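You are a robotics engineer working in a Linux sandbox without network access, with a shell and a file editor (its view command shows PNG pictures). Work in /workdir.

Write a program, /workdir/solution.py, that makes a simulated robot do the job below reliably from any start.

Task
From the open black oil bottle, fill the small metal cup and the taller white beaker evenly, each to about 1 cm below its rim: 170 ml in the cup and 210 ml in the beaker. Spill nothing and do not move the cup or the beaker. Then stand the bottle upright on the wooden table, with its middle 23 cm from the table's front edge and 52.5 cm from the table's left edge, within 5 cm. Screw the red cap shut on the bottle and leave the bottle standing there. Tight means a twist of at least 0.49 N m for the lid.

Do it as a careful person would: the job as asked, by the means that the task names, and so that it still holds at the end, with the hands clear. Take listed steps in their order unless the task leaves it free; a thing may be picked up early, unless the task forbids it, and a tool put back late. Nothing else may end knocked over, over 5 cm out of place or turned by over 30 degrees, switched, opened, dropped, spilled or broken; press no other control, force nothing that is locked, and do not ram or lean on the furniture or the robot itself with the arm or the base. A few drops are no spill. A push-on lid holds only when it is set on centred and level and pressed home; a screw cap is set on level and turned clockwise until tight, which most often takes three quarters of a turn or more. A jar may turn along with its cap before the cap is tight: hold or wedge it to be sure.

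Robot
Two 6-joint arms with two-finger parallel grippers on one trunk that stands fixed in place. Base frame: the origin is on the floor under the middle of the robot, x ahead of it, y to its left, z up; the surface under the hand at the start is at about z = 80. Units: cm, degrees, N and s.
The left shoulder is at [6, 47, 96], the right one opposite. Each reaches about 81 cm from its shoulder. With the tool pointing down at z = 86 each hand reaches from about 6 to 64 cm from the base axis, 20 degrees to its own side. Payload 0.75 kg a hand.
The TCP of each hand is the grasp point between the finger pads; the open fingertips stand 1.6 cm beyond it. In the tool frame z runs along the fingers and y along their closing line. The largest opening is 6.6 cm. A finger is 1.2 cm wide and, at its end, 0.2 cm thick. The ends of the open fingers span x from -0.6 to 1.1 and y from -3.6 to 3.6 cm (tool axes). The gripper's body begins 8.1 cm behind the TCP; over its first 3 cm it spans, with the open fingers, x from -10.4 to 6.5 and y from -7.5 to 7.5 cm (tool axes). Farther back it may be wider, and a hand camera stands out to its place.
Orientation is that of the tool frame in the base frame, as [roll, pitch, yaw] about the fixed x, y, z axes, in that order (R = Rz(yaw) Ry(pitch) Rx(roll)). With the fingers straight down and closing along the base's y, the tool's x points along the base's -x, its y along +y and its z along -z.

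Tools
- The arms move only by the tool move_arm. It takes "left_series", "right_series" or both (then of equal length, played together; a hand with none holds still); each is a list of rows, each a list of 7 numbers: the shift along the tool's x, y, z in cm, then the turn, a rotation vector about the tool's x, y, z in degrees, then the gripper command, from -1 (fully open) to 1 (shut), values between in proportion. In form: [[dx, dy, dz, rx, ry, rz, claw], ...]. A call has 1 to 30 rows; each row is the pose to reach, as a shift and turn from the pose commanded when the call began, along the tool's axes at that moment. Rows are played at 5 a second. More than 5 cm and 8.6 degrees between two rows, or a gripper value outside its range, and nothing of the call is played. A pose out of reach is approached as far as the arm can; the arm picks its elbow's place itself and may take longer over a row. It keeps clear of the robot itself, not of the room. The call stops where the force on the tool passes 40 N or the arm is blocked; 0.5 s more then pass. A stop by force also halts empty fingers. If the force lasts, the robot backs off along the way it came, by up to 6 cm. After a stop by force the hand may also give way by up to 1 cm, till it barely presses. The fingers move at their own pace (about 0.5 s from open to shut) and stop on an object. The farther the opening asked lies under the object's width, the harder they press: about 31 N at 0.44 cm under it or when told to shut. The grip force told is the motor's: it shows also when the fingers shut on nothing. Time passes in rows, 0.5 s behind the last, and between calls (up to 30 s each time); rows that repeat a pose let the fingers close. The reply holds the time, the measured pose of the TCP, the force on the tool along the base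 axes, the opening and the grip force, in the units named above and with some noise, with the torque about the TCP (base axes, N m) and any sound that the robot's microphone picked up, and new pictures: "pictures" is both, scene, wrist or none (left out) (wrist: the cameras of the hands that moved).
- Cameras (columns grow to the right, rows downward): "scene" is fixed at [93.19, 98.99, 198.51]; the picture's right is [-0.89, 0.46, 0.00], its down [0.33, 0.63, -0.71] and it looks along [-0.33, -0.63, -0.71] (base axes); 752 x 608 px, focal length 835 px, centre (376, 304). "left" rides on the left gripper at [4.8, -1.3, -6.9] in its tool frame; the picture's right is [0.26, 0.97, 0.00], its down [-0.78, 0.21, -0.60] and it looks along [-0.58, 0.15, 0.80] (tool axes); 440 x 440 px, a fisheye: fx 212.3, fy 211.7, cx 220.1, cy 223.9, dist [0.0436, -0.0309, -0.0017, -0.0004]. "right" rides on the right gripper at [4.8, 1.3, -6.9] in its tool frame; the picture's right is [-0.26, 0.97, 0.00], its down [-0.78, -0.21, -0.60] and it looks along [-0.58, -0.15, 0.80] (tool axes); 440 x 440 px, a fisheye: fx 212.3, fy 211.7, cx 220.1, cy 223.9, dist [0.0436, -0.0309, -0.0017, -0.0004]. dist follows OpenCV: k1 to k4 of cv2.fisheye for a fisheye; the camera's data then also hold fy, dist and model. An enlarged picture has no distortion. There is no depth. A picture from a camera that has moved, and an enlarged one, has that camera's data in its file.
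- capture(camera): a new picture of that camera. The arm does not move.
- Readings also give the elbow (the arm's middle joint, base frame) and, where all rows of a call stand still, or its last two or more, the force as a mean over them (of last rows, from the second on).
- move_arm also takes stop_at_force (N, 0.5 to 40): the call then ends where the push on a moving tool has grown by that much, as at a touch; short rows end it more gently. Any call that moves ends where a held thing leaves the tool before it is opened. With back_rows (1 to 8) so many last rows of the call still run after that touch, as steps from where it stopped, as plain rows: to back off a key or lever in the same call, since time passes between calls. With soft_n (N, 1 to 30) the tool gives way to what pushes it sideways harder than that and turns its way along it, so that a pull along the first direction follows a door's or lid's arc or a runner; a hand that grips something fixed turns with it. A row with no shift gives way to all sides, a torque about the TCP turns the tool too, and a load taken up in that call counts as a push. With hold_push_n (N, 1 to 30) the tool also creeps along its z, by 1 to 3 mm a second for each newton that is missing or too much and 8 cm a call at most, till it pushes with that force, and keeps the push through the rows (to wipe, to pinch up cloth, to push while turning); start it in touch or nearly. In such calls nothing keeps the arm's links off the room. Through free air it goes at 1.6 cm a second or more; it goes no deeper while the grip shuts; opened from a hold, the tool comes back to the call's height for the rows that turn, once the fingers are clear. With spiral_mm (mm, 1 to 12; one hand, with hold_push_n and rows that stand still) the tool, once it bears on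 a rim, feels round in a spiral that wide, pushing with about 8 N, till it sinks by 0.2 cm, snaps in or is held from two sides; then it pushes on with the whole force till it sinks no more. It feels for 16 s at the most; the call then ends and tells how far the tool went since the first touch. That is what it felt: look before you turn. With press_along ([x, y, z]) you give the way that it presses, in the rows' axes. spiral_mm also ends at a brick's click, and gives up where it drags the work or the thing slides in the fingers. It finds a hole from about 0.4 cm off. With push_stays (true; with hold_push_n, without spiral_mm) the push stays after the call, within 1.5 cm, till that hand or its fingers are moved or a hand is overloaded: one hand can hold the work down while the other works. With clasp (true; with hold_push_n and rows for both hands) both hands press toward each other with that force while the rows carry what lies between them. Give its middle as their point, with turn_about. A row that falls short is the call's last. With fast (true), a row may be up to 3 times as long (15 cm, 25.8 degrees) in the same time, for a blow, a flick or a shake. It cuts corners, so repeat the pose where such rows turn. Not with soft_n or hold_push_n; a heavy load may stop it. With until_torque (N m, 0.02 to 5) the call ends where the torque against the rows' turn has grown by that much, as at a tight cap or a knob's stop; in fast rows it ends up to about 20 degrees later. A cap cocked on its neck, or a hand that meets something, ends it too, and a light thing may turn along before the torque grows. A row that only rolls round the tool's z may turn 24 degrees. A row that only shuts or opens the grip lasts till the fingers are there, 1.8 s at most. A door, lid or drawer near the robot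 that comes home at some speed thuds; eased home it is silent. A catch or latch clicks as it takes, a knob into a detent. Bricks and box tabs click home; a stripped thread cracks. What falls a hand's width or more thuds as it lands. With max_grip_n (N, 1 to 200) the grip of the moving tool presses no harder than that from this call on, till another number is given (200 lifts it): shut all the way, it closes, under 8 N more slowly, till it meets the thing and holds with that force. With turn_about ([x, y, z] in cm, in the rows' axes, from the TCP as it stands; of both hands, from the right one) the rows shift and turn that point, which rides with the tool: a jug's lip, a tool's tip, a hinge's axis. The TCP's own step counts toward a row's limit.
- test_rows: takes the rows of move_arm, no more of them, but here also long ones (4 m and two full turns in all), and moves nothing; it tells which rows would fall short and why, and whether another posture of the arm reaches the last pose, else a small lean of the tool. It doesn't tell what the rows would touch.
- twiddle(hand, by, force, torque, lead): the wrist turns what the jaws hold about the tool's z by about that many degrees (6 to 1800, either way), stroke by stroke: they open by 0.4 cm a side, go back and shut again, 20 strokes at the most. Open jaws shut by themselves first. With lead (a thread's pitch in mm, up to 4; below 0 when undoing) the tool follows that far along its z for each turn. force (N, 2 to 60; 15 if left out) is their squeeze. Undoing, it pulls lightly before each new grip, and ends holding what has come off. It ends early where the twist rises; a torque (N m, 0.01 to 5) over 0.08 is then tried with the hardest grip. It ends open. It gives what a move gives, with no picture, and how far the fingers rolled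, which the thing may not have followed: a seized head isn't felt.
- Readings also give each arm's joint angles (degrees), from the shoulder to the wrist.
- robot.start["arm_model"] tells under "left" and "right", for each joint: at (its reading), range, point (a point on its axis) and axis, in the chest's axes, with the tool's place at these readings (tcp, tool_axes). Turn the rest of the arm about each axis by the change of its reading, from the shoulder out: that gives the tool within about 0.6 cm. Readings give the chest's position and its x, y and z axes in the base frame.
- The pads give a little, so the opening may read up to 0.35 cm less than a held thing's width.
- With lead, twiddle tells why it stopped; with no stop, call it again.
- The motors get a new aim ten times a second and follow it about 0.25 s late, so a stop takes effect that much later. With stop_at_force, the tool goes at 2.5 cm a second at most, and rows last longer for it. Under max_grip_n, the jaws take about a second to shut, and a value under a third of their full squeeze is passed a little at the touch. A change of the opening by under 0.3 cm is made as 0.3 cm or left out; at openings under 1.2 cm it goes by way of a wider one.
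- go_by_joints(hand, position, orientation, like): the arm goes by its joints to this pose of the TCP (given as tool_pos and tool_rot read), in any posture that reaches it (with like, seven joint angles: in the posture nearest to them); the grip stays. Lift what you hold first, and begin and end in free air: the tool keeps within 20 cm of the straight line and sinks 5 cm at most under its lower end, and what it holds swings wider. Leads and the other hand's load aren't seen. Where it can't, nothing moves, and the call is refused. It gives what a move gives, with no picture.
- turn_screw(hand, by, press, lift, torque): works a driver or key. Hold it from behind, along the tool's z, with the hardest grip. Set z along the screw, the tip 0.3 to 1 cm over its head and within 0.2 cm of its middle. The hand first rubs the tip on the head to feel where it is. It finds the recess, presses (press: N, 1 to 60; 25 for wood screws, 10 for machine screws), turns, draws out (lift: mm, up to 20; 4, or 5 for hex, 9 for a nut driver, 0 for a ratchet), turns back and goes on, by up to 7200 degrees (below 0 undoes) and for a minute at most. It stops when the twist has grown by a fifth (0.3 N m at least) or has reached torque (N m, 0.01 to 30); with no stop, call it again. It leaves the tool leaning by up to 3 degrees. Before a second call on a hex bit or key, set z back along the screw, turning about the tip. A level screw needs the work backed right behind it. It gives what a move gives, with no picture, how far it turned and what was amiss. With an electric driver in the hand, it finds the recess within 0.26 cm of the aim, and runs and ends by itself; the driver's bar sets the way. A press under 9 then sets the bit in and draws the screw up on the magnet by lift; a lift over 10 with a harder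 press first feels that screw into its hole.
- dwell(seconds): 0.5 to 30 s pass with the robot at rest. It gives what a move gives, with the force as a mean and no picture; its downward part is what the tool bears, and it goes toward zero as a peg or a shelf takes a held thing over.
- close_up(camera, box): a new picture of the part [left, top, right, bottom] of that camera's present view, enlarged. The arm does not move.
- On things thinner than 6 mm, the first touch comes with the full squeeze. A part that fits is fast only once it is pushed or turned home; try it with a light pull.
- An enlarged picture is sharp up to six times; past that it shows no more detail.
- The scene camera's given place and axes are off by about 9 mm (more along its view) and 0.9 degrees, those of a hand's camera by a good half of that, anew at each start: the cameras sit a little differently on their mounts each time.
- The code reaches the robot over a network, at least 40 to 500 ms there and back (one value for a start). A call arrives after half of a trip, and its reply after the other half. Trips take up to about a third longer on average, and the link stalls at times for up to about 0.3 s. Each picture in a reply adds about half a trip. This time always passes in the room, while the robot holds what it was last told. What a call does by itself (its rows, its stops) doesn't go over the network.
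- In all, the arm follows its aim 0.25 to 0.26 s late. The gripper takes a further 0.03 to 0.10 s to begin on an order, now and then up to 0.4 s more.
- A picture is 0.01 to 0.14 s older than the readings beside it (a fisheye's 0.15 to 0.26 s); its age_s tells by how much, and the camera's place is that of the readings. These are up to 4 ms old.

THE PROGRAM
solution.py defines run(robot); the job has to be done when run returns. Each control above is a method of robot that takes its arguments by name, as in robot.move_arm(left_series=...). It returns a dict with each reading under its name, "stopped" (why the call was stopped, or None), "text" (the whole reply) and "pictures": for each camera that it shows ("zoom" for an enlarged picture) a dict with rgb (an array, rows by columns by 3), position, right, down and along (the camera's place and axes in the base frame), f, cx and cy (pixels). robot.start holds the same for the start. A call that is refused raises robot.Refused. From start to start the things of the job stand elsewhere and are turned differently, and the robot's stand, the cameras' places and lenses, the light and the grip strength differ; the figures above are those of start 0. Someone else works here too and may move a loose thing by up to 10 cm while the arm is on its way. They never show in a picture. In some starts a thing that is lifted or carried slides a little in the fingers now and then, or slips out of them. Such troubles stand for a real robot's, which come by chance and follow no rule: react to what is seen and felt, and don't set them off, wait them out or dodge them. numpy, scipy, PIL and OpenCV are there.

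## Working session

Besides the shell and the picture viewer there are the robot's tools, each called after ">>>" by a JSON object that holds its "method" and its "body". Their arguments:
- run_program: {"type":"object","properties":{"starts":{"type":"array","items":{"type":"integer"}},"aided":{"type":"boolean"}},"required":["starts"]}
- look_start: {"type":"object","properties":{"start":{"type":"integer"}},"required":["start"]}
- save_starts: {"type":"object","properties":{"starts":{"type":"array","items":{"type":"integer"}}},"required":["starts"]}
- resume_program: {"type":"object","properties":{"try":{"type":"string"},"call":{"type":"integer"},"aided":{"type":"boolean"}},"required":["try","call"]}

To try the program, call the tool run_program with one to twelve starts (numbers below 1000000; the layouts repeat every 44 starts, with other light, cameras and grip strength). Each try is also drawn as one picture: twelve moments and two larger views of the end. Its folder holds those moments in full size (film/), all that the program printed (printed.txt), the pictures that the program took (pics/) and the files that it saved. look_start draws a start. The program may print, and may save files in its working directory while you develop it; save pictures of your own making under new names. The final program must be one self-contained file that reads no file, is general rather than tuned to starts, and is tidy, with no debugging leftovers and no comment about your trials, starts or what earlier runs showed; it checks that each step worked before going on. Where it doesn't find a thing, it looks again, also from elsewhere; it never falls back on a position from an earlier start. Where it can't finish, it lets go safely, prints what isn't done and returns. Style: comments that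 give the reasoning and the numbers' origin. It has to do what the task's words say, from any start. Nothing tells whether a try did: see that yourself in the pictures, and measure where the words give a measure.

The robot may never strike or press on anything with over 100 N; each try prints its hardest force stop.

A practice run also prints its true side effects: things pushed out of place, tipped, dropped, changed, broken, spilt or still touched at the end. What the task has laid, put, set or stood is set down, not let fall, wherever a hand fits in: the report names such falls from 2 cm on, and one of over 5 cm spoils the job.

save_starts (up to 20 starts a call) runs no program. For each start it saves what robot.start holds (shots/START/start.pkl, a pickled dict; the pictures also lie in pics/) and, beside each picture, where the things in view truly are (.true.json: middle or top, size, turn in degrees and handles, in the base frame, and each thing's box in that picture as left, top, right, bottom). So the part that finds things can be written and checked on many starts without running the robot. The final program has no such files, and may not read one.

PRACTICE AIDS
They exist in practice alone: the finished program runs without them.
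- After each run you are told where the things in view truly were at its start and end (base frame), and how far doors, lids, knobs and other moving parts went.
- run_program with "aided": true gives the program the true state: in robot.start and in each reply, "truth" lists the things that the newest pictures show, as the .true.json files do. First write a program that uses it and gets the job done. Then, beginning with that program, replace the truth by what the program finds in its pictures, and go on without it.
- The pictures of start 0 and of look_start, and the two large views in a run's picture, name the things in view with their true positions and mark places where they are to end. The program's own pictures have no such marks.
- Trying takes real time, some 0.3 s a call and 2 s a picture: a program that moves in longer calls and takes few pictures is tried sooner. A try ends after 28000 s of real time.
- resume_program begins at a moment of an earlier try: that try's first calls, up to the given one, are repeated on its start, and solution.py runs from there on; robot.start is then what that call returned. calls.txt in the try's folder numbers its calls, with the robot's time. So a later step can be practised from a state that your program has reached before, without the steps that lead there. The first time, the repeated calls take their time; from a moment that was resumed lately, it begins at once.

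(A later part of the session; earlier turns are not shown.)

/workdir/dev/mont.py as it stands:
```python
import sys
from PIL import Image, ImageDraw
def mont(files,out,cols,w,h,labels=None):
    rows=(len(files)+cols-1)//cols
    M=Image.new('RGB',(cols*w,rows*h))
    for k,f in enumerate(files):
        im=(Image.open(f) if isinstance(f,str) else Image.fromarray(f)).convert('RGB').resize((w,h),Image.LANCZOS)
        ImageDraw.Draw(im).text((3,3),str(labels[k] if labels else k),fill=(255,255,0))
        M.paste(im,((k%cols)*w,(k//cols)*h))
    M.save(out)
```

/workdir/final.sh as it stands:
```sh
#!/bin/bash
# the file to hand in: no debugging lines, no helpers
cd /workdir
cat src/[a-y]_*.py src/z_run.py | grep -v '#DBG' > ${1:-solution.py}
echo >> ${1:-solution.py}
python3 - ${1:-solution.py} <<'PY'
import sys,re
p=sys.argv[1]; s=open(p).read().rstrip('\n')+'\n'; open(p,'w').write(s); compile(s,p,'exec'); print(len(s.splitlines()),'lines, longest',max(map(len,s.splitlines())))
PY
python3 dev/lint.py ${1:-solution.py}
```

```bash
cd /workdir && sed -n 2080,2590p solution.py
```

```text
        if not holds:
            raise Unfinished("the right arm can't reach to pour or to stand the bottle")
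        ways = sorted(reachable(scene, hand, bottle, bottle.T, body_grasps(holds), NOBODY),
                      key=lambda way: -grades[way[1].hold] - 0.5 * way[0])
        overloads = [hand.kin.burden(path[0], bottle.weight) - EASY_BURDEN for _, _, path in ways]
        easy = [way for way, over in zip(ways, overloads) if way[0] > 0.2 and over < 0.0]
        ways = easy or [way for way, over in zip(ways, overloads) if over < 0.03]
        if not (easy or ways and shifts > 1):
            locate(scene, [thing for thing in scene.things if thing is not left.held])
            if options := handovers(scene, holds):
                shift_bottle(scene, *options[0])
                continue
        if ways:
            park(scene, left)
            take(scene, hand, bottle, ways[:4])
    if not hand.held:
        raise Unfinished("the right hand finds no way to take the bottle")


# ---------------------------------------------------------------------------------------------
# Pouring
# ---------------------------------------------------------------------------------------------

def far_wall(view, vessel):
    """The inner wall that faces the camera, unrolled: the rows' heights from the rim down, the
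    colours, and which of them are in view."""
    eye, height = view.T[:3, 3] - vessel.place, vessel.shape.height
    z = np.arange(height - 0.2, 0.6, -0.03)
    around = np.array([heading(azimuth(-eye) + a) for a in range(-72, 73, 3)])
    points = vessel.radius(z)[:, None, None] * around + z[:, None, None] * UP
    at_rim = points + (eye - points) * ((height - z) / (eye[2] - z))[:, None, None]
    uv = view.project(points + vessel.place)
    seen = view.usable(uv) & (np.linalg.norm(at_rim[..., :2], axis=2) < vessel.wide - 0.15)
    return z, sample(cv2.GaussianBlur(view.pixels, (0, 0), 0.8), uv), seen


def blueness(colours):
    return (colours[..., 2] + 2) / (colours[..., :2].mean(2) + 2)


def oil_level(z, colours, seen, dry):
    """The height of the oil on an unrolled wall, or 0 while none shows. dry is the dry wall's share
    of blue. At the oil's edge the brightness drops by 5 % or more from row to row, elsewhere on the
    wall by 2 % at most; and below the edge the oil takes out the blue, except where it mirrors a lamp."""
    wet = (blueness(colours) < 0.85 * dry) & seen
    drop = -ndimage.gaussian_filter1d(np.log(colours.mean(2) + 2), 2.0, axis=0, order=1, mode="nearest")
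    whole = ndimage.minimum_filter1d(seen, 7, axis=0, mode="nearest")
    step = np.array([np.median(row[ok]) if ok.sum() > 4 else 0.0 for row, ok in zip(drop, whole)])
    for i in np.flatnonzero((step > 0.028) & (step == ndimage.maximum_filter1d(step, 15))):
        if wet[i:i + 50].sum() > 0.25 * seen[i:i + 50].sum():
            return z[i]
    # Without a clear edge, the level is what parts the wall best into dry above and wet below.
    below = np.cumsum((2 * wet.sum(1) - seen.sum(1))[::-1])[::-1]
    return z[below.argmax()] if below.max() > 100 else 0.0


class Gauge:
    """Watches a pour through the scene camera or the left hand's: the vessel, the bottle above
    it and the level, all in one enlarged picture."""

    def __init__(self, scene, vessel, hand):
        self.scene, self.vessel = scene, vessel
        self.whole = scene.view(hand)
        self.turn = 1.0 if hand else 0.15   # how far the camera may point otherwise than thought

    def read(self):
        """Returns the volume in the vessel (0 while none shows), and corrects the hand's grasp."""
        scene, vessel, hand = self.scene, self.vessel, self.scene.rig.right
        check_hold(hand)
        bottle = hand.pose @ hand.grasp
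        shoulder = apply(bottle, box_ring(14.0, 5.8, 2.75, 1.9, 2))
        view = scene.rig.zoom(self.whole, np.concatenate([vessel.corners(), shoulder]), 0.05)
        scene.hide_arms(view, vessel.top, loads=False)
        bare = view.copy()
        scene.hide_things(view, vessel, vessel.T)
        hide_shape(view, BOTTLE, bottle, 5)
        # The camera is turned to fit the vessel, so that bottle and vessel are right to each other.
        camera = Node(view.T, (0, 0, 0) + (self.turn,) * 3)
        sight = Sight(view, camera, vessel.shape, Node(vessel.T), 0.03)
        search([sight], [camera], 2, (9, 5, 5, 3, 3, 2), 300)
        refine([sight], [camera])
        if sight.match < 0.45 or sight.shown < 0.25:
            vessel.T = None
            raise Setback(f"the {vessel.name} is not to be seen under the bottle")
        bare.T = view.T
        scene.track(hand, bare, 0.7)
        hide_shape(view, BOTTLE, hand.pose @ hand.grasp, 4)
        z, colours, seen = far_wall(view, vessel)
        if seen[(z > z[0] - 2.0) & (z < z[0] - 0.5)].sum(1).min() < 7:
            raise Setback(f"the inside of the {vessel.name} is hidden")
        dry = vessel.dry.setdefault(view.camera, np.median(blueness(colours)[:20][seen[:20]]))
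        level = oil_level(z, colours, seen, dry)
        return vessel.volume(level) if level else 0.0


def tilt_of(hand):
    return angle_between((hand.pose @ hand.grasp)[:3, 2], UP)


def tilt_to(hand, pour, end, spin):
    """Turns the bottle about its lip to a tilt. Returns why the arm stopped, or None."""
    start = tilt_of(hand)
    tilts = np.linspace(start, end, 2 + int(abs(end - start) / 2.5))[1:]
    bottles = [pour.bottle(t, np.interp(t, Pour.TILTS, pour.heights)) for t in tilts]
    path = hand.kin.follow(hand.joints, [B @ inverse(hand.grasp) for B in bottles])
    return hand.drive(path or [pour.posture(t) for t in tilts], spin=spin)


def approach(scene, vessel):
    """Brings the upright bottle over a vessel. Returns the pour and the gauge that watches it."""
    rig = scene.rig
    # A pour that the scene camera can watch saves bringing the left hand, and is worth 0.5 more.
    options = sorted(pours(scene, vessel, rig.right.grasp), key=lambda o: -o[0] - 0.5 * (o[2] >= 0.45))
    space = Space(scene, rig.right, BODY_WIDTH, (scene.bottle, rig.right.grasp))
    for grade, pour, seen in options[:10]:
        if seen >= 0.45:
            plain = [p for g, p, s in options if s >= 0.45 and grade - 0.3 < g <= grade][:6]
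            park(scene, rig.left)
            return plain[travel(scene, rig.right, [p.path[0] for p in plain])], Gauge(scene, vessel, None)
        swept = np.concatenate([space.balls(q) for q in pour.path[::3]])
        posts = []
        for ease, q in lookouts(scene, rig.left, vessel.top, swept):
            shown = pour.seen_from(apply(rig.left.kin.chain(q)[2], rig.left.mount[:3, 3]), space)
            if shown >= 0.45:
                posts.append((ease + 2.0 * shown, q))
        if posts:
            park(scene, rig.left)
            travel(scene, rig.right, [pour.path[0]])
            travel(scene, rig.left, [q for _, q in sorted(posts, key=lambda p: -p[0])[:4]])
            scene.fix(rig.left)
            return pour, Gauge(scene, vessel, rig.left)
    if not options:
        raise Unfinished(f"there is no way to pour into the {vessel.name}")
    # The arm is slimmer than its balls, so the scene camera may yet see enough; the gauge tells.
    pour = max(options, key=lambda o: o[2] + 0.2 * o[0])[1]
    park(scene, rig.left)
    travel(scene, rig.right, [pour.path[0]])
    return pour, Gauge(scene, vessel, None)


# Measured by pouring with a steady tilt: each degree brings some 38 ml more above the lip, and
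# E ml above the lip run out at E * E / 770 ml/s.
ML_PER_DEGREE, OUTFLOW = 38.0, 770.0


def run_in(scene, gauge, volume):
    """Yields the tilts to go to, from one at which nothing flows, until the volume is about to be in."""
    history, tilt = [], scene.dry_tilt
    while tilt < Pour.TILTS[-1]:
        yield tilt
        now = gauge.read()
        history.append((scene.rig.last["time"], now))
        shown = [h for h in history[-3:] if h[1] > 0]
        cycle = history[-1][0] - history[-2][0] if len(history) > 1 else 2.5
        flow = max(0.0, np.polyfit(*zip(*shown), 1)[0]) if len(shown) > 1 else 0.0
        # What is on its way, and what runs until the bottle is back, makes some 1.5 s of flow.
        if now + flow * (1.5 + 0.5 * cycle) >= volume - 1.0:
            scene.dry_tilt = max(scene.dry_tilt, tilt - 3.0)
            return
        step = 0.2 * cycle      # while nothing shows: the flow then never passes 8 ml/s
        if len(shown) > 1:
            wanted = np.clip((volume - now) / (4.0 + 2.0 * cycle), 1.5, 6.0)
            more = math.sqrt(wanted * OUTFLOW) - math.sqrt(flow * OUTFLOW)
            step = np.clip((0.5 * more + flow * cycle) / ML_PER_DEGREE, -0.5, step)
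        tilt += step
    raise Unfinished("the bottle is empty")


def fill(scene, vessel, later):
    """Fills a vessel to within 6 ml of what it should hold; later are the vessels still to come."""
    hand, bottle = scene.rig.right, scene.bottle
    hold_bottle(scene, [vessel] + later)
    locate(scene, [scene.cup, scene.beaker])
    pour, gauge = approach(scene, vessel)

    def turn(to, spin):
        if stopped := tilt_to(hand, pour, to, spin):
            raise Setback(f"the right arm stopped: {stopped}")

    try:
        # Before the bottle comes close to the vessel, both are checked once more.
        turn(45.0, 18.0)
        watch(scene)
        check_grasp(scene, hand)
        turn(scene.dry_tilt - 4.0, 18.0)
        for _ in range(4):
            for to in run_in(scene, gauge, vessel.wanted):
                turn(to, 8.0)
            turn(tilt_of(hand) - 7.0, 25.0)
            scene.rig.call("dwell", seconds=2.5)    # the stream ends, the last drops fall
            now = gauge.read()
            hand.load = bottle.weight = bottle.weight - OIL_DENSITY * (now - vessel.filled)
            vessel.filled = now
            if now > vessel.wanted - 6.0:
                break
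    finally:
        # Whatever has happened, the stream must end while the lip is still over the vessel.
        if hand.held and tilt_of(hand) > scene.dry_tilt - 2.0:
            tilt_to(hand, pour, scene.dry_tilt - 6.0, 25.0)
            scene.rig.call("dwell", seconds=2.5)
        for spin in (20.0, 10.0, 10.0, 10.0):
            if not hand.held or not tilt_to(hand, pour, 0.0, spin):
                break


# ---------------------------------------------------------------------------------------------
# Standing the bottle and screwing the cap on
# ---------------------------------------------------------------------------------------------

def tip_cap(scene, ways):
    """Takes a fallen cap so that it is turned by a quarter when it is set down again."""
    hand, cap = scene.rig.left, scene.cap
    first = take(scene, hand, cap, ways).hold[0] == TIP_PITCHES[0]
    middle = apply(hand.grasp, cap.shape.middle)
    R = (tool_axes(0.0, TIP_PITCHES[1]) if first else tool_axes(180.0, TIP_PITCHES[0])).T
    cap.shape = CAP if cap.shape is LYING_CAP else LYING_CAP
    hand.hold(cap, pose(R, middle - R @ cap.shape.middle))


def right_cap(scene):
    """Sees to it that a cap that has fallen stands upright, where the left hand can take it."""
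    hand, cap = scene.rig.left, scene.cap

    def ways_on(T, grade=0.5):
        grasps = cap_grasps(CAP_PITCHES[0]) if cap.shape is CAP else tip_grasps(cap.shape)
        return [way for way in reachable(scene, hand, cap, T, grasps) if way[0] > grade][:6]

    for _ in range(7):      # two quarter turns do it; more are for a misjudged end or a further slip
        if hand.held:
            put_down(scene, hand, cap.place, ways_on)
            if cap.shape is CAP:
                cap.T = None        # it is sought anew, which shows whether the right end is up
        locate(scene, [cap])
        ways = ways_on(cap.T, 0.1)
        if ways and cap.shape is CAP:
            cap.fallen = False
            return
        if ways:
            tip_cap(scene, ways)
        else:                       # it must first be moved, by any grasp that reaches it
            height, step = (cap.shape.middle[2], 180) if cap.shape is LYING_CAP else (CAP_HOLD, 15)
            grasps = [Grasp(az, pitch, height, CAP_WIDTH)
                      for az in range(0, 360, step) for pitch in (40.0, 65.0, 90.0, 115.0)]
            take(scene, hand, cap, reachable(scene, hand, cap, cap.T, grasps)[:6])
    raise Unfinished("the cap can't be stood upright")


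def fetch_cap(scene):
    """Gets the cap into the left hand, at a pitch with which it can then be screwed on."""
    rig, cap = scene.rig, scene.cap
    check_hold(rig.left)
    if cap.fallen:
        right_cap(scene)
    if rig.left.held:
        return
    locate(scene, [cap])
    ways = {pitch: reachable(scene, rig.left, cap, cap.T, cap_grasps(pitch), NOBODY)
            for pitch in CAP_PITCHES}
    pitches = sorted((p for p in CAP_PITCHES if ways[p]), key=lambda p: ways[p][0][0] < 0.3)
    if rig.right.touching:      # the bottle stands already
        holder = body_balls(rig.right.kin, rig.right.joints, BODY_WIDTH)
        pitches = [p for p in pitches if len(best_stroke(scene, scene.neck, p, holder)) > 4]
    else:
        pitches = [stand.pitch for _, stand in stands(scene, rig.right.grasp, pitches)]
    if not pitches:
        raise Unfinished("the left hand can't both take the cap and screw it on")
    ways = reachable(scene, rig.left, cap, cap.T, cap_grasps(pitches[0]))
    if not ways or ways[0][0] < 0.3 and not rig.right.touching:
        park(scene, rig.right)
        ways = reachable(scene, rig.left, cap, cap.T, cap_grasps(pitches[0]))
    take(scene, rig.left, cap, ways[:6])


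def cap_pitch(hand):
    return angle_between(inverse(hand.grasp)[:3, 2], UP) - 90.0


def stand_bottle(scene):
    """Stands the bottle at its goal, with the right hand keeping hold of it. The cap is picked up
    before, while nothing stands in the left hand's way."""
    rig, hand, bottle = scene.rig, scene.rig.right, scene.bottle
    hold_bottle(scene, [])
    fetch_cap(scene)
    # The cap waits low and well inside the table's edges, where a slip would do least harm.
    park(scene, rig.left, apply(scene.table, [-10.0, 28.0, 7.5]))
    options = [stand for _, stand in stands(scene, hand.grasp, [cap_pitch(rig.left)])[:6]]
    if not options:
        raise Unfinished("there is no way to stand the bottle and reach its neck")
    stand = options[travel(scene, hand, [stand.path[0] for stand in options])]
    go_along(hand, between(hand.joints, stand.path[1]), speed=8.0)
    watch(scene)
    check_grasp(scene, hand)
    set_down(hand, stand.T)
    # Let go, it stands flat on its bottom; taken again, it stays so.
    hand.grip(SHUT, 4)
    if abs(hand.opening - BODY_WIDTH) > 0.45:
        release(hand)
        bottle.T = None
        raise Setback("the bottle is not between the fingers")
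    T, seen = scene.fit(scene.close_view(scene.view(), bottle, stand.T), bottle, stand.T, 0.6, 2.5)
    if seen.match > 0.6 and seen.shown > 0.25:
        bottle.T = T
    hand.held, hand.grasp = bottle, inverse(hand.pose) @ bottle.T


def sight_mouth(scene):
    """The middle of the bottle's mouth by the left hand's camera, which in the same picture also
    corrects how the cap lies in the fingers."""
    rig, hand = scene.rig, scene.rig.left
    mouth = pose(None, scene.neck + BOTTLE.height * UP)
    whole = scene.view(hand)
    points = np.concatenate([scene.cap.corners(hand.pose @ hand.grasp), apply(mouth, circle(0.0, 2.6, 8))])
    view = rig.zoom(whole, points, 0.1)
    hide_fingers(view, hand.pose, hand.opening)
    scene.track(hand, view)
    hide_shape(view, CAP, hand.pose @ hand.grasp, 4)
    for spread, shrink in ((0.6, 3), (1.2, 6)):
        node = Node(mouth, (spread, spread, 0.4, 0.5, 0.5, 0))
        seen = Sight(view, Node(view.T), MOUTH, node, 0.01)
        search([seen], [node], shrink, (9, 9, 5, 5, 3, 3, 2, 2), 800)
        refine([seen], [node])
        if seen.match > 0.6 and seen.shown > 0.5:
            return node.T[:3, 3]
    raise Setback("the left hand doesn't see the bottle's mouth")


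def feel_round(hand, middle):
    """Slides the cap on the neck's rim in a widening spiral about a pose that presses lightly. Returns
    whether it dropped in, which it does within 0.1 cm of the axis; the turns lie about that far apart."""
    height = hand.pose[2, 3]
    for turns in np.arange(1.0, 8.0, 1 / 16).reshape(-1, 16):
        path = hand.kin.follow(hand.joints, [shifted(middle, 0.12 * t * heading(360.0 * t)) for t in turns])
        if path:
            hand.drive(path, speed=1.5)
        if hand.pose[2, 3] < height - 0.3:
            return True
    return False


def seat_cap(scene, posture):
    """Sets the cap level on the neck, with the left arm near a posture."""
    hand = scene.rig.left
    start = hand.kin.chain(posture)[2]

    def level_cap(point):
        """The hand's pose with the cap level and the middle of its lower edge at a point."""
        tool = inverse(hand.grasp)
        return pose(rot_z(azimuth(start[:3, 2]) - azimuth(tool[:3, 2])), point) @ tool

    above = hand.kin.follow(posture, line(start, level_cap(scene.neck + (NECK_TOP + 2.5) * UP)))
    travel(scene, hand, above[-1:] if above else [])
    scene.fix(hand)
    for _ in range(3):
        check_hold(hand)
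        for _ in range(3):
            rim = level_cap(sight_mouth(scene) + (NECK_TOP - BOTTLE.height) * UP)
            over, close = shifted(rim, 1.3 * UP), shifted(rim, 0.35 * UP)
            d, a = gap(hand.pose, over)
            hand.settle(over, 0.1)
            if d < 1.0 and a < 3.0:
                break
        for height in (0.95, 0.65):     # short steps in free air teach the joints' friction on the way down
            hand.move(shifted(rim, height * UP), speed=2.0)
        hand.settle(close, 0.08)
        on_neck = 0.35 + 0.65 * (NECK_TOP - SEATED)
        sunk = hand.lower(close, 2.4, 0.5)
        if sunk < on_neck and feel_round(hand, shifted(close, -(sunk + 0.5) * UP)):
            hand.lower(hand.pose, 2.0, 0.6)
        if close[2, 3] - hand.pose[2, 3] > on_neck:
            return
        hand.move(over, speed=3.0)
        hand.touching = False
    raise Setback("the cap doesn't go onto the neck")


def screw_cap(scene, begin, span, fresh):
    """Turns the cap clockwise until it is tight, in strokes of span degrees; the hand is begin degrees
    into the first. fresh tells that the cap was only just set on.

    The joints' friction makes the turning arm feel too much twist and the holding arm too little, so
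    their mean is taken. It stays under 0.3 N m while the cap runs free and then grows by 0.03 a degree,
    up to the 0.6 to 1.0 at which the fingers slip. A single reading may be 0.15 off, so to be well past
    the 0.49 asked the cap is turned until the twist passes 0.8, or the fingers have long been slipping."""
    hand, holder = scene.rig.left, scene.rig.right
    total, strained, at_rest = 0.0, 0.0, []
    axis, seated = (hand.pose @ hand.grasp)[:3, 3], hand.pose
    start, low = turned(seated, begin * UP, axis), 0.0

    def turn(a, b, down, spin):
        angles = np.linspace(a, b, 2 + int(abs(b - a) / 2.5))[1:]
        poses = [shifted(turned(start, -angle * UP, axis), -down * UP) for angle in angles]
        path = hand.kin.follow(hand.joints, poses)
        return hand.drive(path, spin=spin) if path else "out of reach"

    while total < 900.0:
        at_rest.append(holder.reading("torque")[2])
        steps = np.linspace(begin, span, 1 + math.ceil((span - begin) / 15.0))
        for a, b in zip(steps, steps[1:]):
            stopped = turn(a, b, low + 0.7, 20.0)       # 0.7 cm press the cap down with some 4 N
            total += b - a
            twist = (np.median(at_rest) - holder.reading("torque")[2] + hand.reading("torque")[2]) / 2
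            if twist > 0.45:
                strained += b - a
            elif twist < 0.25:
                at_rest.append(holder.reading("torque")[2])
                strained = max(0.0, strained - (b - a)) if a else strained
            # On a cap that turns no more, the fingers walk off over its edge.
            ended = strained >= 25.0 and (twist > 0.8 or stopped or hand.opening < CAP_WIDTH - 0.2)
            if ended or twist > 0.95 or strained >= 70.0:
                if fresh and not low:       # the thread takes three quarters of a turn
                    turn(b, begin, 0.0, 20.0)
                    hand.move(shifted(seated, 3.0 * UP), speed=3.0)
                    hand.touching = False
                    raise Setback("the cap sits cocked on the neck")
                return
            if stopped:
                break
        # Off the table the fingers can hold the cap 0.3 cm lower, and it sinks 0.4 cm a turn.
        begin, low = 0.0, 0.3 + 0.4 * min(total / 360.0, 1.0)
        hand.grip(-0.8, 2)
        turn(b, 0.0, low, 35.0)
        hand.settle(shifted(start, -low * UP), 0.15, 4)
        if gap(hand.pose, shifted(start, -low * UP))[0] > 0.7:
            raise Setback("the left arm can't follow the cap round")
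        hand.grip(SHUT, 3)
        if abs(hand.opening - CAP_WIDTH) > 0.45:
            raise Setback("the cap is not between the fingers")
    raise Setback("the cap turns without getting tight")


def close_bottle(scene):
    """Screws the cap on, whether it lies on the table, is in the hand or sits loose on the neck."""
    hand, cap, right = scene.rig.left, scene.cap, scene.rig.right
    holder = body_balls(right.kin, right.joints, BODY_WIDTH)
    check_hold(hand)
    if not hand.held:
        locate(scene, [cap])
    if fresh := hand.held or not scene.capped:
        fetch_cap(scene)
    strokes = {pitch: best_stroke(scene, scene.neck, pitch, holder)
               for pitch in ([cap_pitch(hand)] if fresh else CAP_PITCHES)}
    pitch, stroke = max(strokes.items(), key=lambda item: len(item[1]))
    if len(stroke) < 4:
        raise Unfinished("the left hand has no room to turn the cap")
    # The hand comes in where the elbow is well bent, since a stretched arm moves coarsely.
    first = int(np.argmax([min(q[2], BENT_ELBOW + 20.0) for q in stroke[:-3]]))
    try:
        if fresh:
            seat_cap(scene, stroke[first])
        else:
            grasp = Grasp(azimuth(hand.kin.chain(stroke[first])[2][:3, 2]), pitch, CAP_HOLD, CAP_WIDTH)
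            take(scene, hand, cap, reachable(scene, hand, cap, cap.T, [grasp], holder), lift=False)
            hand.touching = True
        screw_cap(scene, 7.5 * first, 7.5 * (len(stroke) - 1), fresh)
    finally:
        if hand.touching:
            cap.T, scene.cap_tried = pose(None, scene.neck + SEATED * UP), True
            release(hand, 3.0 * hand.pose[:3, 2] - 3.0 * UP)


# ---------------------------------------------------------------------------------------------
# The job
# ---------------------------------------------------------------------------------------------

def free_hand(scene, hand):
    """Sets down or lets go of what a hand holds, and takes the hand out of the way."""
    check_hold(hand)
    if hand.held and not hand.touching:
        put_down(scene, hand, scene.goal if hand.held is scene.bottle else hand.held.place)
    elif hand.touching or hand.claw != OPEN:
        release(hand)
    park(scene, hand)


def faults(scene):
    """What the last readings of the levels and a last look at the table show to be amiss."""
    scene.update()
    found = [f"the {vessel.name} holds about {vessel.filled:.0f} ml instead of {vessel.wanted:.0f}"
             for vessel in (scene.cup, scene.beaker) if abs(vessel.filled - vessel.wanted) > 15.0]
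    if scene.bottle not in scene.standing() or np.linalg.norm(scene.bottle.place - scene.goal) > 5.0:
        found.append("the bottle is not seen standing at its place")
    if not scene.capped:
        found.append("the cap is not seen on the bottle")
    return found


def run(robot):
    scene, undone = Scene(Rig(robot)), []
    try:
        survey(scene)
        attempt(locate, scene, [scene.cup, scene.beaker])
        first, second = pouring_order(scene)
        attempt(fill, scene, first, [second])
        attempt(fill, scene, second, [])
        attempt(stand_bottle, scene)
        attempt(close_bottle, scene)
    except (Unfinished, robot.Refused) as why:
        undone.append(f"{why}; the job ended there")
    if scene.table is not None:
        for hand in (scene.rig.left, scene.rig.right):      # the right one steadies the bottle to the last
            try:
                attempt(free_hand, scene, hand)
            except (Unfinished, robot.Refused) as why:
                undone.append(f"the {hand.side} hand is not clear: {why}")
        undone += faults(scene)
    for fault in undone:
        print(f"Not done: {fault}.")
    if not undone:
        print("Cup and beaker are filled, and the bottle stands at its place with the cap tight.")
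```

```bash
cd /workdir && sed -i 's/\btrial\b/draft/g' src/k_choose.py && ./final.sh && grep -c "trial" solution.py; cp solution.py final_v1.py; cp -r src src_w8; python3 -c "
import random
r=random.Random(20261225)
L=list(range(44)); r.shuffle(L)
s=[44*r.randrange(100,20000)+l for l in L]
for i in range(0,44,11): print(s[i:i+11],[x%44 for x in s[i:i+11]])
"; md5sum solution.py
```

```text
2588 lines, longest 108
unused globals []
unused local eye in visible
unused methods []
unread attrs []
0
[105285, 81503, 480669, 829137, 452083, 340903, 763728, 172210, 498392, 434635, 191872] [37, 15, 13, 1, 27, 35, 20, 38, 4, 3, 32]
[501762, 715141, 433566, 383239, 247825, 223805, 95318, 859507, 447624, 729440, 62019] [30, 9, 34, 43, 17, 21, 14, 11, 12, 8, 23]
[398283, 651030, 809856, 793219, 797832, 526478, 314607, 610106, 365537, 314941, 751592] [39, 6, 36, 31, 24, 18, 7, 2, 29, 33, 28]
[254258, 816288, 836789, 38654, 623918, 377736, 170123, 244342, 762140, 551897, 454105] [26, 0, 41, 22, 42, 40, 19, 10, 16, 5, 25]
0508bfaa2847b444a302dbc53ea04e17  solution.py
```

>>> {"method": "run_program", "body": {"starts": [105285,81503,480669,829137,452083,340903,763728,172210,498392,434635,191872], "aided": false}}

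```text
start 105285: the program ran to its end; ended at 536 s after 306 calls; force stops 0; side effects: none; picture: runs/053_start105285/film.png
truly, at the start (base frame, cm): motor oil bottle middle [50.7, 4.5, 91.1], turned -122.0 degrees; oil cup middle [63.9, -0.5, 83.8], turned -178.0 degrees; coolant beaker middle [49.8, -20.7, 84.5], turned 120.0 degrees; long wooden table top [50.0, 7.5, 80.0], turned 90.0 degrees; lid middle [43.5, 18.0, 81.1], turned 90.0 degrees
truly, at the end (base frame, cm): motor oil bottle middle [43.3, 7.6, 91.1], turned -102.0 degrees; oil cup middle [63.9, -0.5, 83.8], turned -178.0 degrees; coolant beaker middle [49.8, -20.7, 84.5], turned 120.0 degrees; long wooden table top [50.0, 7.5, 80.0], turned 90.0 degrees
Cup and beaker are filled, and the bottle stands at its place with the cap tight.

start 81503: the program ran to its end; ended at 509 s after 321 calls; force stops 0; side effects: none; picture: runs/053_start81503/film.png
truly, at the start (base frame, cm): motor oil bottle middle [49.1, 5.2, 91.1], turned -71.0 degrees; oil cup middle [51.4, -16.9, 83.8], turned -114.0 degrees; coolant beaker middle [38.9, -5.2, 84.5], turned -104.0 degrees; long wooden table top [50.0, 12.5, 80.0], turned 90.0 degrees; lid middle [29.0, 15.2, 81.1], turned 90.0 degrees
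truly, at the end (base frame, cm): motor oil bottle middle [43.0, 12.2, 91.1], turned -84.0 degrees; oil cup middle [51.4, -16.9, 83.8], turned -114.0 degrees; coolant beaker middle [38.9, -5.2, 84.5], turned -104.0 degrees; long wooden table top [50.0, 12.5, 80.0], turned 90.0 degrees; lid middle [43.0, 12.2, 101.5], turned -90.0 degrees
Cup and beaker are filled, and the bottle stands at its place with the cap tight.

start 480669: the program ran to its end; ended at 504 s after 349 calls; force stops 0; side effects: none; picture: runs/053_start480669/film.png
truly, at the start (base frame, cm): motor oil bottle middle [24.4, -13.3, 91.1], turned -107.0 degrees; oil cup middle [61.6, -26.0, 83.8], turned 149.0 degrees; coolant beaker middle [38.0, -38.2, 84.5], turned -33.0 degrees; long wooden table top [50.0, 2.5, 80.0], turned 90.0 degrees; lid middle [29.0, -3.2, 81.1], turned 90.0 degrees
truly, at the end (base frame, cm): motor oil bottle middle [42.9, 2.5, 91.1], turned -99.0 degrees; oil cup middle [61.6, -26.0, 83.8], turned 149.0 degrees; coolant beaker middle [38.0, -38.2, 84.5], turned -33.0 degrees; long wooden table top [50.0, 2.5, 80.0], turned 90.0 degrees
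Cup and beaker are filled, and the bottle stands at its place with the cap tight.

start 829137: the program ran to its end; ended at 590 s after 305 calls; force stops 0; side effects: none; picture: runs/053_start829137/film.png
truly, at the start (base frame, cm): motor oil bottle middle [54.9, 5.8, 91.1], turned -128.0 degrees; oil cup middle [68.4, -27.9, 83.8], turned 28.0 degrees; coolant beaker middle [42.5, -16.7, 84.5], turned -103.0 degrees; long wooden table top [50.0, -2.5, 80.0], turned 90.0 degrees; lid middle [41.0, 8.0, 81.1], turned 90.0 degrees
truly, at the end (base frame, cm): motor oil bottle middle [42.9, -2.6, 91.1], turned -62.0 degrees; oil cup middle [68.4, -27.9, 83.8], turned 28.0 degrees; coolant beaker middle [42.5, -16.7, 84.5], turned -103.0 degrees; long wooden table top [50.0, -2.5, 80.0], turned 90.0 degrees
Cup and beaker are filled, and the bottle stands at its place with the cap tight.

start 452083: the program ran to its end; ended at 518 s after 363 calls; force stops 0; side effects: none; picture: runs/053_start452083/film.png
truly, at the start (base frame, cm): motor oil bottle middle [66.8, 9.5, 91.1], turned -131.0 degrees; oil cup middle [68.6, -6.3, 83.8], turned 65.0 degrees; coolant beaker middle [54.9, -18.8, 84.5], turned 18.0 degrees; long wooden table top [50.0, 7.5, 80.0], turned 90.0 degrees; lid middle [47.1, 18.0, 81.1], turned 90.0 degrees
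truly, at the end (base frame, cm): motor oil bottle middle [42.7, 6.3, 91.1], turned -90.0 degrees; oil cup middle [68.6, -6.3, 83.8], turned 65.0 degrees; coolant beaker middle [54.9, -18.8, 84.5], turned 18.0 degrees; long wooden table top [50.0, 7.5, 80.0], turned 90.0 degrees
Cup and beaker are filled, and the bottle stands at its place with the cap tight.

start 340903: the program ran to its end; ended at 541 s after 324 calls; force stops 0; side effects: none; picture: runs/053_start340903/film.png
truly, at the start (base frame, cm): motor oil bottle middle [38.6, 13.4, 91.1], turned -71.0 degrees; oil cup middle [44.8, -10.7, 83.8], turned -110.0 degrees; coolant beaker middle [35.8, -22.4, 84.5], turned 137.0 degrees; long wooden table top [50.0, 7.5, 80.0], turned 90.0 degrees; lid middle [22.8, 18.0, 81.1], turned 90.0 degrees
truly, at the end (base frame, cm): motor oil bottle middle [43.0, 7.7, 91.1], turned -99.0 degrees; oil cup middle [44.8, -10.7, 83.8], turned -110.0 degrees; coolant beaker middle [35.8, -22.4, 84.5], turned 137.0 degrees; long wooden table top [50.0, 7.5, 80.0], turned 90.0 degrees; lid middle [43.0, 7.7, 101.5], turned -39.0 degrees
Cup and beaker are filled, and the bottle stands at its place with the cap tight.

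start 763728: the program ran to its end; ended at 507 s after 364 calls; force stops 0; side effects: none; picture: runs/053_start763728/film.png
truly, at the start (base frame, cm): motor oil bottle middle [63.6, 5.6, 91.1], turned -123.0 degrees; oil cup middle [73.1, -20.6, 83.8], turned -106.0 degrees; coolant beaker middle [56.7, -30.4, 84.5], turned 39.0 degrees; long wooden table top [50.0, -2.5, 80.0], turned 90.0 degrees; lid middle [43.8, 8.0, 81.1], turned 90.0 degrees
truly, at the end (base frame, cm): motor oil bottle middle [43.6, -2.9, 91.1], turned -92.0 degrees; oil cup middle [73.1, -20.6, 83.8], turned -106.0 degrees; coolant beaker middle [56.7, -30.4, 84.5], turned 39.0 degrees; long wooden table top [50.0, -2.5, 80.0], turned 90.0 degrees
Cup and beaker are filled, and the bottle stands at its place with the cap tight.

start 172210: the program ran to its end; ended at 483 s after 300 calls; force stops 0; side effects: none; picture: runs/053_start172210/film.png
truly, at the start (base frame, cm): motor oil bottle middle [28.7, 5.4, 91.1], turned -171.0 degrees; oil cup middle [50.6, -17.5, 83.8], turned -121.0 degrees; coolant beaker middle [32.1, -14.4, 84.5], turned -142.0 degrees; long wooden table top [50.0, 2.5, 80.0], turned 90.0 degrees; lid middle [23.8, 13.0, 81.1], turned 90.0 degrees
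truly, at the end (base frame, cm): motor oil bottle middle [42.9, 2.6, 91.1], turned -101.0 degrees; oil cup middle [50.6, -17.5, 83.8], turned -121.0 degrees; coolant beaker middle [32.1, -14.4, 84.5], turned -142.0 degrees; long wooden table top [50.0, 2.5, 80.0], turned 90.0 degrees
Cup and beaker are filled, and the bottle stands at its place with the cap tight.

start 498392: the program ran to its end; ended at 608 s after 324 calls; force stops 0; side effects: none; picture: runs/053_start498392/film.png
truly, at the start (base frame, cm): motor oil bottle middle [62.1, 8.9, 91.1], turned -47.0 degrees; oil cup middle [71.6, -10.3, 83.8], turned 156.0 degrees; coolant beaker middle [53.5, -12.3, 84.5], turned -36.0 degrees; long wooden table top [50.0, 2.5, 80.0], turned 90.0 degrees; lid middle [41.2, 13.0, 81.1], turned 90.0 degrees
truly, at the end (base frame, cm): motor oil bottle middle [42.8, 2.2, 91.1], turned 21.0 degrees; oil cup middle [71.6, -10.3, 83.8], turned 156.0 degrees; coolant beaker middle [53.5, -12.3, 84.5], turned -36.0 degrees; long wooden table top [50.0, 2.5, 80.0], turned 90.0 degrees
Cup and beaker are filled, and the bottle stands at its place with the cap tight.

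start 434635: the program ran to its end; ended at 430 s after 286 calls; force stops 0; side effects: none; picture: runs/053_start434635/film.png
truly, at the start (base frame, cm): motor oil bottle middle [26.9, 3.8, 91.1], turned -151.0 degrees; oil cup middle [46.4, -8.2, 83.8], turned -68.0 degrees; coolant beaker middle [31.6, -13.2, 84.5], turned 24.0 degrees; long wooden table top [50.0, 17.5, 80.0], turned 90.0 degrees; lid middle [29.0, 20.0, 81.1], turned 90.0 degrees
truly, at the end (base frame, cm): motor oil bottle middle [43.2, 17.5, 91.1], turned -101.0 degrees; oil cup middle [46.4, -8.2, 83.8], turned -68.0 degrees; coolant beaker middle [31.6, -13.2, 84.5], turned 24.0 degrees; long wooden table top [50.0, 17.5, 80.0], turned 90.0 degrees; lid middle [43.2, 17.5, 101.5], turned -109.0 degrees
Cup and beaker are filled, and the bottle stands at its place with the cap tight.

start 191872: the program ran to its end; ended at 543 s after 299 calls; force stops 0; side effects: none; picture: runs/053_start191872/film.png
truly, at the start (base frame, cm): motor oil bottle middle [44.6, -8.2, 91.1], turned 36.0 degrees; oil cup middle [73.4, -12.5, 83.8], turned -18.0 degrees; coolant beaker middle [65.3, -24.7, 84.5], turned -4.0 degrees; long wooden table top [50.0, -2.5, 80.0], turned 90.0 degrees; lid middle [44.3, 8.0, 81.1], turned 90.0 degrees
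truly, at the end (base frame, cm): motor oil bottle middle [43.3, -2.7, 91.1], turned 104.0 degrees; oil cup middle [73.4, -12.5, 83.8], turned -18.0 degrees; coolant beaker middle [65.3, -24.7, 84.5], turned -4.0 degrees; long wooden table top [50.0, -2.5, 80.0], turned 90.0 degrees
Cup and beaker are filled, and the bottle stands at its place with the cap tight.
```

View /workdir/runs/053_start105285/film.png

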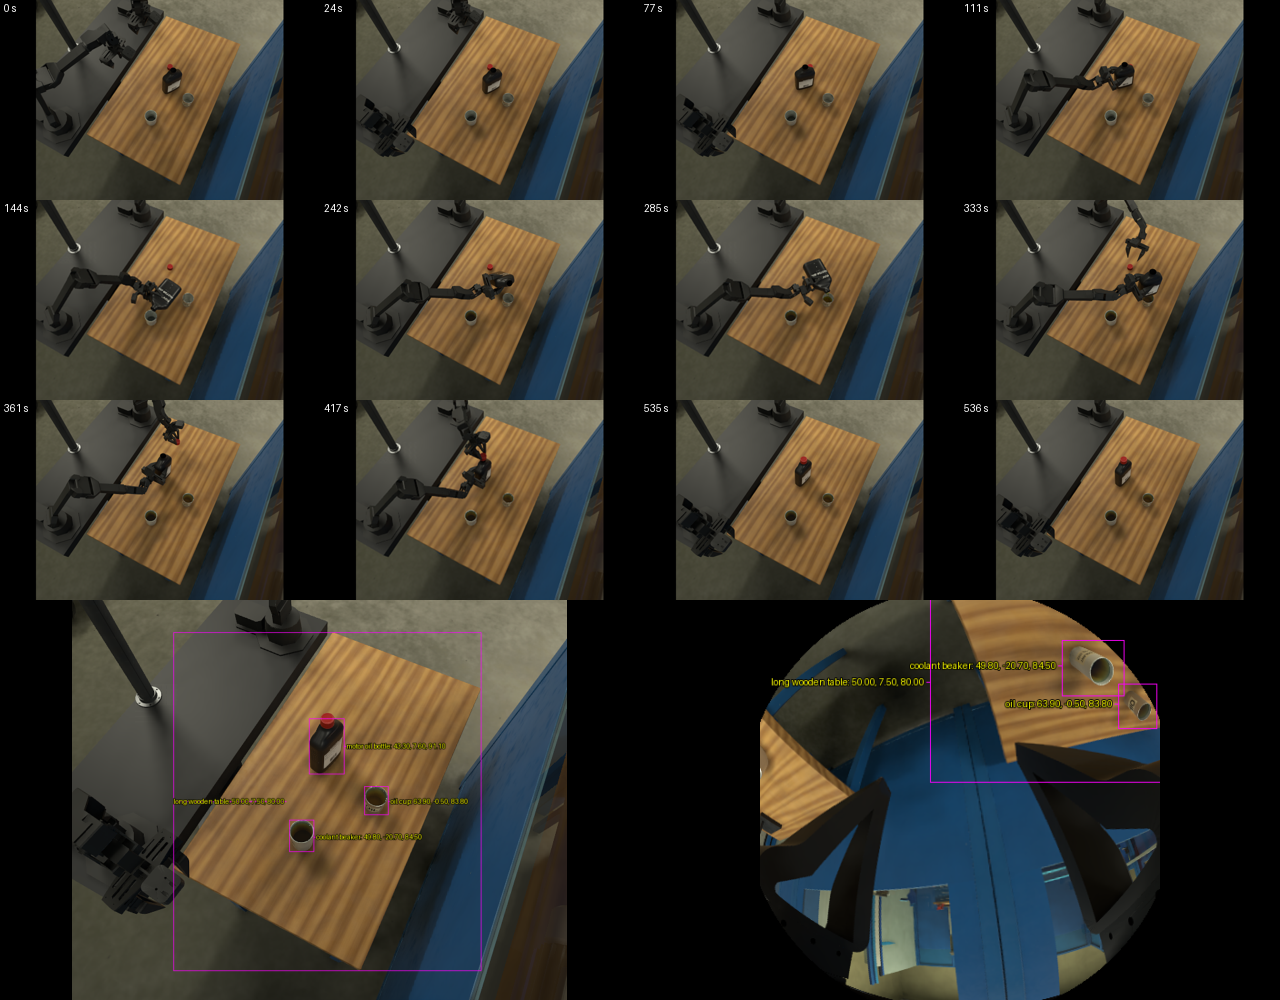

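```bash
cd /workdir && ls runs/053_start105285 runs/053_start105285/film && ls runs/053_start105285/pics | tail -8 && ls runs/053_start105285/pics | wc -l && tail -45 runs/053_start105285/calls.txt | cut -c1-220; cat exp/common.py | head -80; cat dev/lib.py | head -50
```

```text
runs/053_start105285:
calls.txt
film
film.png
pics
printed.txt
solution.py

runs/053_start105285/film:
00_0s.png
01_24s.png
02_77s.png
03_111s.png
04_144s.png
05_242s.png
06_285s.png
07_333s.png
08_361s.png
09_417s.png
10_535s.png
11_536s.png
326_scene.json
326_scene.png
331_scene.json
331_scene.png
335_scene.json
335_scene.png
336_scene.json
336_scene.png
254
261 422.8 s move_arm
262 424.9 s move_arm
263 427.3 s move_arm
264 429.1 s move_arm
265 431.2 s move_arm
266 433.9 s move_arm
267 436.6 s move_arm
268 439.4 s move_arm
269 442.5 s move_arm
270 445.2 s move_arm
271 447.9 s move_arm
272 449.1 s move_arm
273 455.0 s move_arm
274 456.6 s move_arm
275 459.3 s move_arm
276 462.0 s move_arm
277 464.9 s move_arm
278 467.8 s move_arm
279 470.5 s move_arm
280 473.2 s move_arm
281 474.6 s move_arm
282 480.5 s move_arm
283 482.2 s move_arm
284 484.9 s move_arm
285 487.6 s move_arm
286 490.5 s move_arm
287 493.3 s move_arm
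288 496.0 s move_arm
289 498.9 s move_arm
290 500.0 s move_arm
291 501.5 s move_arm
292 504.8 s move_arm
293 511.6 s move_arm
294 512.7 s move_arm
295 513.1 s capture
296 514.4 s move_arm
297 515.9 s move_arm
298 520.4 s move_arm
299 523.5 s move_arm
300 523.9 s capture
301 528.6 s move_arm
302 530.1 s go_by_joints
303 535.1 s move_arm
304 535.5 s capture
305 536.0 s capture
import pickle,time,base64,zlib
LOG=open('log.txt','w')
np.set_printoptions(suppress=True, linewidth=200, legacy='1.25')
DBG={}
NAMES={'bottle':'bottle','cup':'cup','beaker':'beaker','cap':'lid'}
def log(*a):
    rig=DBG.get('rig')
    print(f"[{CALLS[0]} {rig.last['time'] if rig else 0:.0f}]",*a,file=LOG,flush=True)
def truth(rig, name):
    return rig.__dict__.get('known', {}).get(name)
def tpos(rig, name):
    t = truth(rig, name)
    return None if t is None else np.array(t.get('centre', t.get('top')))
def frame_off(sc):
    tt=truth(sc.rig,'table')
    return sc.table[:3,3]-tt['top'] if tt and sc.table is not None else np.zeros(3)
def st(h,tag,thing=None):
    rig=h.rig
    b=truth(rig,NAMES[thing.name]) if thing else {}
    log(tag,h.side[0],'tcp',h.pose[:3,3].round(2),'op',h.opening,h.reading('grasp_force'),*[v for k,v in (b or {}).items() if k not in('name','size','box','foot_top_z')], rig.last['stopped'] or '')
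def report(sc):
    rig=sc.rig; off=frame_off(sc); log('off',off.round(2),'cam',sc.camera[:3,3].round(),[h.errors.round(1) for h in rig.hands])
    for t in sc.things:
        p=tpos(rig,NAMES[t.name])
        log(t.name,None if t.T is None else t.place[:2].round(2),None if p is None or t.T is None else (t.place-off-p)[:2].round(2), '' if t.round or t.T is None or p is None else round(wrap(azimuth(t.T[:3,0])-truth(rig,'bottle')['yaw'],180),1))
def lip_error(sc,pour):
    h=sc.rig.right; lip=apply(h.pose@h.grasp,[0,1.55*pour.side,NECK_TOP]); b=truth(sc.rig,'bottle')
    return f"{(rot_z(-pour.way)@(lip-pour.top)).round(1)} {b and b.get('tilt')}"
WALLS=open('walls.pkl','wb')
def dump(*a):
    pickle.dump((CALLS[0],)+tuple(x.astype(np.float16) if isinstance(x,np.ndarray) and x.dtype==np.float32 else x for x in a),WALLS);WALLS.flush()
CALLS=[0]
_call=Rig.call
def _counted(self,name,**a):
    r=_call(self,name,**a); CALLS[0]+=1
    known=self.__dict__.setdefault('known',{})
    for t in r.get('truth') or []:
        for n in ('bottle','cup','beaker','lid','wooden table'):
            if n in t['name'] and t['name'].split()[-1]==n.split()[-1]:
                n=n.split()[-1]; old=known.get(n); known[n]=t
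                sc=DBG.get('scene'); held=[NAMES[h.held.name] for h in self.hands if h.held]
                if old and 'centre' in t and n not in held and not old.get('held') and np.linalg.norm(np.subtract(t['centre'],old['centre']))>0.6: log('   TRUTH moved',n,old['centre'],t['centre'],t.get('yaw'),t.get('tilt'),[h.pose[:3,3].round() for h in self.hands])
                t['held']=n in held
    extra=[x for x in r['text'].split('\n') if x and 'joints allow' not in x and 'stops so far' not in x and x!=r.get('stopped') and not x.startswith(('left_','right_','time','chest','left joints','truth','picture','Picture'))] if name not in('capture','close_up') else []
    if extra or r.get('stopped'): log('   TEXT',name,r.get('stopped'),[e[:200] for e in extra])
    return r
Rig.call=_counted
def dbg_begin(sc):
    DBG['rig']=sc.rig;DBG['scene']=sc
def save(sc,tag,**extra):
    rig=sc.rig; rig.call('dwell',seconds=0.5)
    light=lambda d:{k:v for k,v in d.items() if k!='pictures'}
    start=light(rig.robot.start); start['pictures']={s:{**rig.robot.start['pictures'][s],'rgb':np.zeros((8,8,3),np.uint8)} for s in('left','right')}
    d=dict(start=start,last=light(rig.last),call=CALLS[0],scene={k:v for k,v in sc.__dict__.items() if not isinstance(v,(Rig,Thing)) and k!='things'},things=[{k:t.__dict__[k] for k in('T','dry','weight','filled') if k in t.__dict__} for t in sc.things],extra=extra,known=rig.__dict__.get('known',{}),
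      hands=[{k:(v.name if k=='held' and v else v) for k,v in h.__dict__.items() if k not in('rig','kin','nominal')} for h in rig.hands])
    open(f'ck_{tag}_{CALLS[0]}.txt','w').write("CHECKPOINT="+repr(base64.b64encode(zlib.compress(pickle.dumps(d))))+"\n"); log('saved',tag,CALLS[0])
def restore(robot):
    d=pickle.loads(zlib.decompress(base64.b64decode(CHECKPOINT)))
    class Old: start=d['start']
    rig=Rig(Old); rig.last=d['last']; rig.known=d['known']; CALLS[0]=d['call']
    class Proxy:
        start=d['start']
        def __getattr__(s,n): return getattr(robot,n)
    rig.robot=Proxy(); sc=Scene(rig); sc.__dict__.update(d['scene'])
    for t,T in zip(sc.things,d['things']): t.__dict__.update(T)
    for h,s in zip(rig.hands,d['hands']):
        h.__dict__.update(s); h.kin=h.nominal.moved(h.errors[:6],h.errors[6:]); h.held=getattr(sc,s['held']) if s['held'] else None
    dbg_begin(sc)
    return sc

def measure(sc):
    out=[]
    for v in (sc.cup,sc.beaker):
        view=sc.close_view(sc.view(),v,v.T)
        cam=Node(view.T,(0,0,0,0.15,0.15,0.15)); s=Sight(view,cam,v.shape,Node(v.T),0.03); search([s],[cam],2,(9,5,5,3,3,2),300); refine([s],[cam])
        z,c,seen=far_wall(view,v); dump('wall',v.name,'scene',z,c,seen); l=oil_level(z,c,seen,v.dry.get('scene',0.8))
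        out.append(f'{v.name} depth {v.shape.height-l:.2f} V {v.volume(l):.0f} (match {s.match:.2f} seen {seen[10:60].mean():.2f})')
    log('MEASURE',*out); print(*out)

MOVES=open('moves.txt','w')
import glob,pickle,json,sys,time
log=lambda *a:None
dump=log
exec(''.join(open(f).read() for f in sorted(glob.glob('/workdir/src/[a-y]_*.py'))))
from PIL import Image
sys.path.insert(0,'/workdir/dev')
from mont import mont
np.set_printoptions(suppress=True,precision=2,linewidth=200)
def load_view(path,camera=None):
    d=json.load(open(path[:-4]+'.json'));d['rgb']=np.array(Image.open(path).convert('RGB'))
    return View(d,camera or path[:-4].split('_')[-1])
def tpose(t):
    c=t['centre'];return pose(rot_z(t['yaw']),[c[0],c[1],80.0])
def bright(v,g=0.7): return np.ascontiguousarray((255*(v.rgb/255.)**g).astype(np.uint8))
def draw(im,v,shape,T,col=(0,255,0),r=1):
    p,_=shape.outline(apply(inverse(T),v.T[:3,3]),150)
    for u in v.project(apply(T,p)): cv2.circle(im,tuple(np.int32(u*16)),r*16,col,-1,cv2.LINE_AA,4)
    return im
```

```bash
cd /workdir && grep -n -A2 dwell runs/053_start105285/calls.txt | head; ls runs/053_start105285/pics | sed -n 1,14p; ls runs/053_start105285/pics | grep png | tr '\n' ' '; cat runs/053_start105285/pics/$(ls runs/053_start105285/pics | grep zoom.json | head -1); cat dev/mont.py; head -3 runs/053_start105285/calls.txt
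```

```text
140:140 216.2 s dwell
141-141 216.5 s close_up
142-142 223.7 s move_arm
--
200:200 307.6 s dwell
201-201 307.9 s close_up
202-202 315.1 s move_arm
000_left.json
000_left.png
000_right.json
000_right.png
000_scene.json
000_scene.png
002_right.json
002_right.png
004_left.json
004_left.png
005_scene.json
005_scene.png
006_scene.json
006_scene.png
000_left.png 000_right.png 000_scene.png 002_right.png 004_left.png 005_scene.png 006_scene.png 007_zoom.png 008_zoom.png 009_zoom.png 010_zoom.png 011_right.png 012_left.png 014_scene.png 015_scene.png 016_scene.png 019_scene.png 021_scene.png 023_scene.png 024_left.png 025_left.png 029_scene.png 036_scene.png 037_zoom.png 054_scene.png 055_scene.png 059_scene.png 061_scene.png 063_scene.png 064_right.png 065_right.png 067_scene.png 073_scene.png 075_scene.png 077_scene.png 079_scene.png 080_scene.png 082_scene.png 083_scene.png 084_zoom.png 088_zoom.png 090_zoom.png 092_zoom.png 095_zoom.png 097_zoom.png 099_zoom.png 101_zoom.png 104_zoom.png 106_zoom.png 108_zoom.png 110_zoom.png 113_zoom.png 115_zoom.png 117_zoom.png 119_zoom.png 122_zoom.png 124_zoom.png 126_zoom.png 128_zoom.png 131_zoom.png 133_zoom.png 135_zoom.png 137_zoom.png 139_zoom.png 142_zoom.png 144_zoom.png 146_zoom.png 148_zoom.png 151_zoom.png 153_zoom.png 155_zoom.png 157_zoom.png 161_zoom.png 164_scene.png 166_scene.png 168_scene.png 169_scene.png 171_scene.png 172_scene.png 173_zoom.png 176_zoom.png 178_zoom.png 181_zoom.png 183_zoom.png 185_zoom.png 187_zoom.png 189_zoom.png 191_zoom.png 194_zoom.png 196_zoom.png 198_zoom.png 200_zoom.png 202_zoom.png 204_zoom.png 206_zoom.png 209_zoom.png 211_zoom.png 213_zoom.png 215_zoom.png 217_zoom.png 219_zoom.png 222_zoom.png 225_zoom.png 229_scene.png 231_scene.png 233_scene.png 234_left.png 235_left.png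 236_zoom.png 238_scene.png 247_scene.png 249_scene.png 251_scene.png 252_scene.png 253_zoom.png 263_scene.png 264_zoom.png 270_scene.png 271_left.png 272_left.png 273_zoom.png 277_left.png 278_zoom.png 326_scene.png 331_scene.png 335_scene.png 336_scene.png {"position": [69.17, -50.24, 189.79], "right": [0.8885, 0.4588, 0.0], "down": [0.4175, -0.8085, -0.4147], "along": [-0.1903, 0.3685, -0.9099], "f": 2974.5, "cx": 195.4, "cy": 598.8, "age_s": 0.104}import sys
from PIL import Image, ImageDraw
def mont(files,out,cols,w,h,labels=None):
    rows=(len(files)+cols-1)//cols
    M=Image.new('RGB',(cols*w,rows*h))
    for k,f in enumerate(files):
        im=(Image.open(f) if isinstance(f,str) else Image.fromarray(f)).convert('RGB').resize((w,h),Image.LANCZOS)
        ImageDraw.Draw(im).text((3,3),str(labels[k] if labels else k),fill=(255,255,0))
        M.paste(im,((k%cols)*w,(k//cols)*h))
    M.save(out)
1 1.0 s go_by_joints
2 1.3 s capture
3 2.8 s go_by_joints
```

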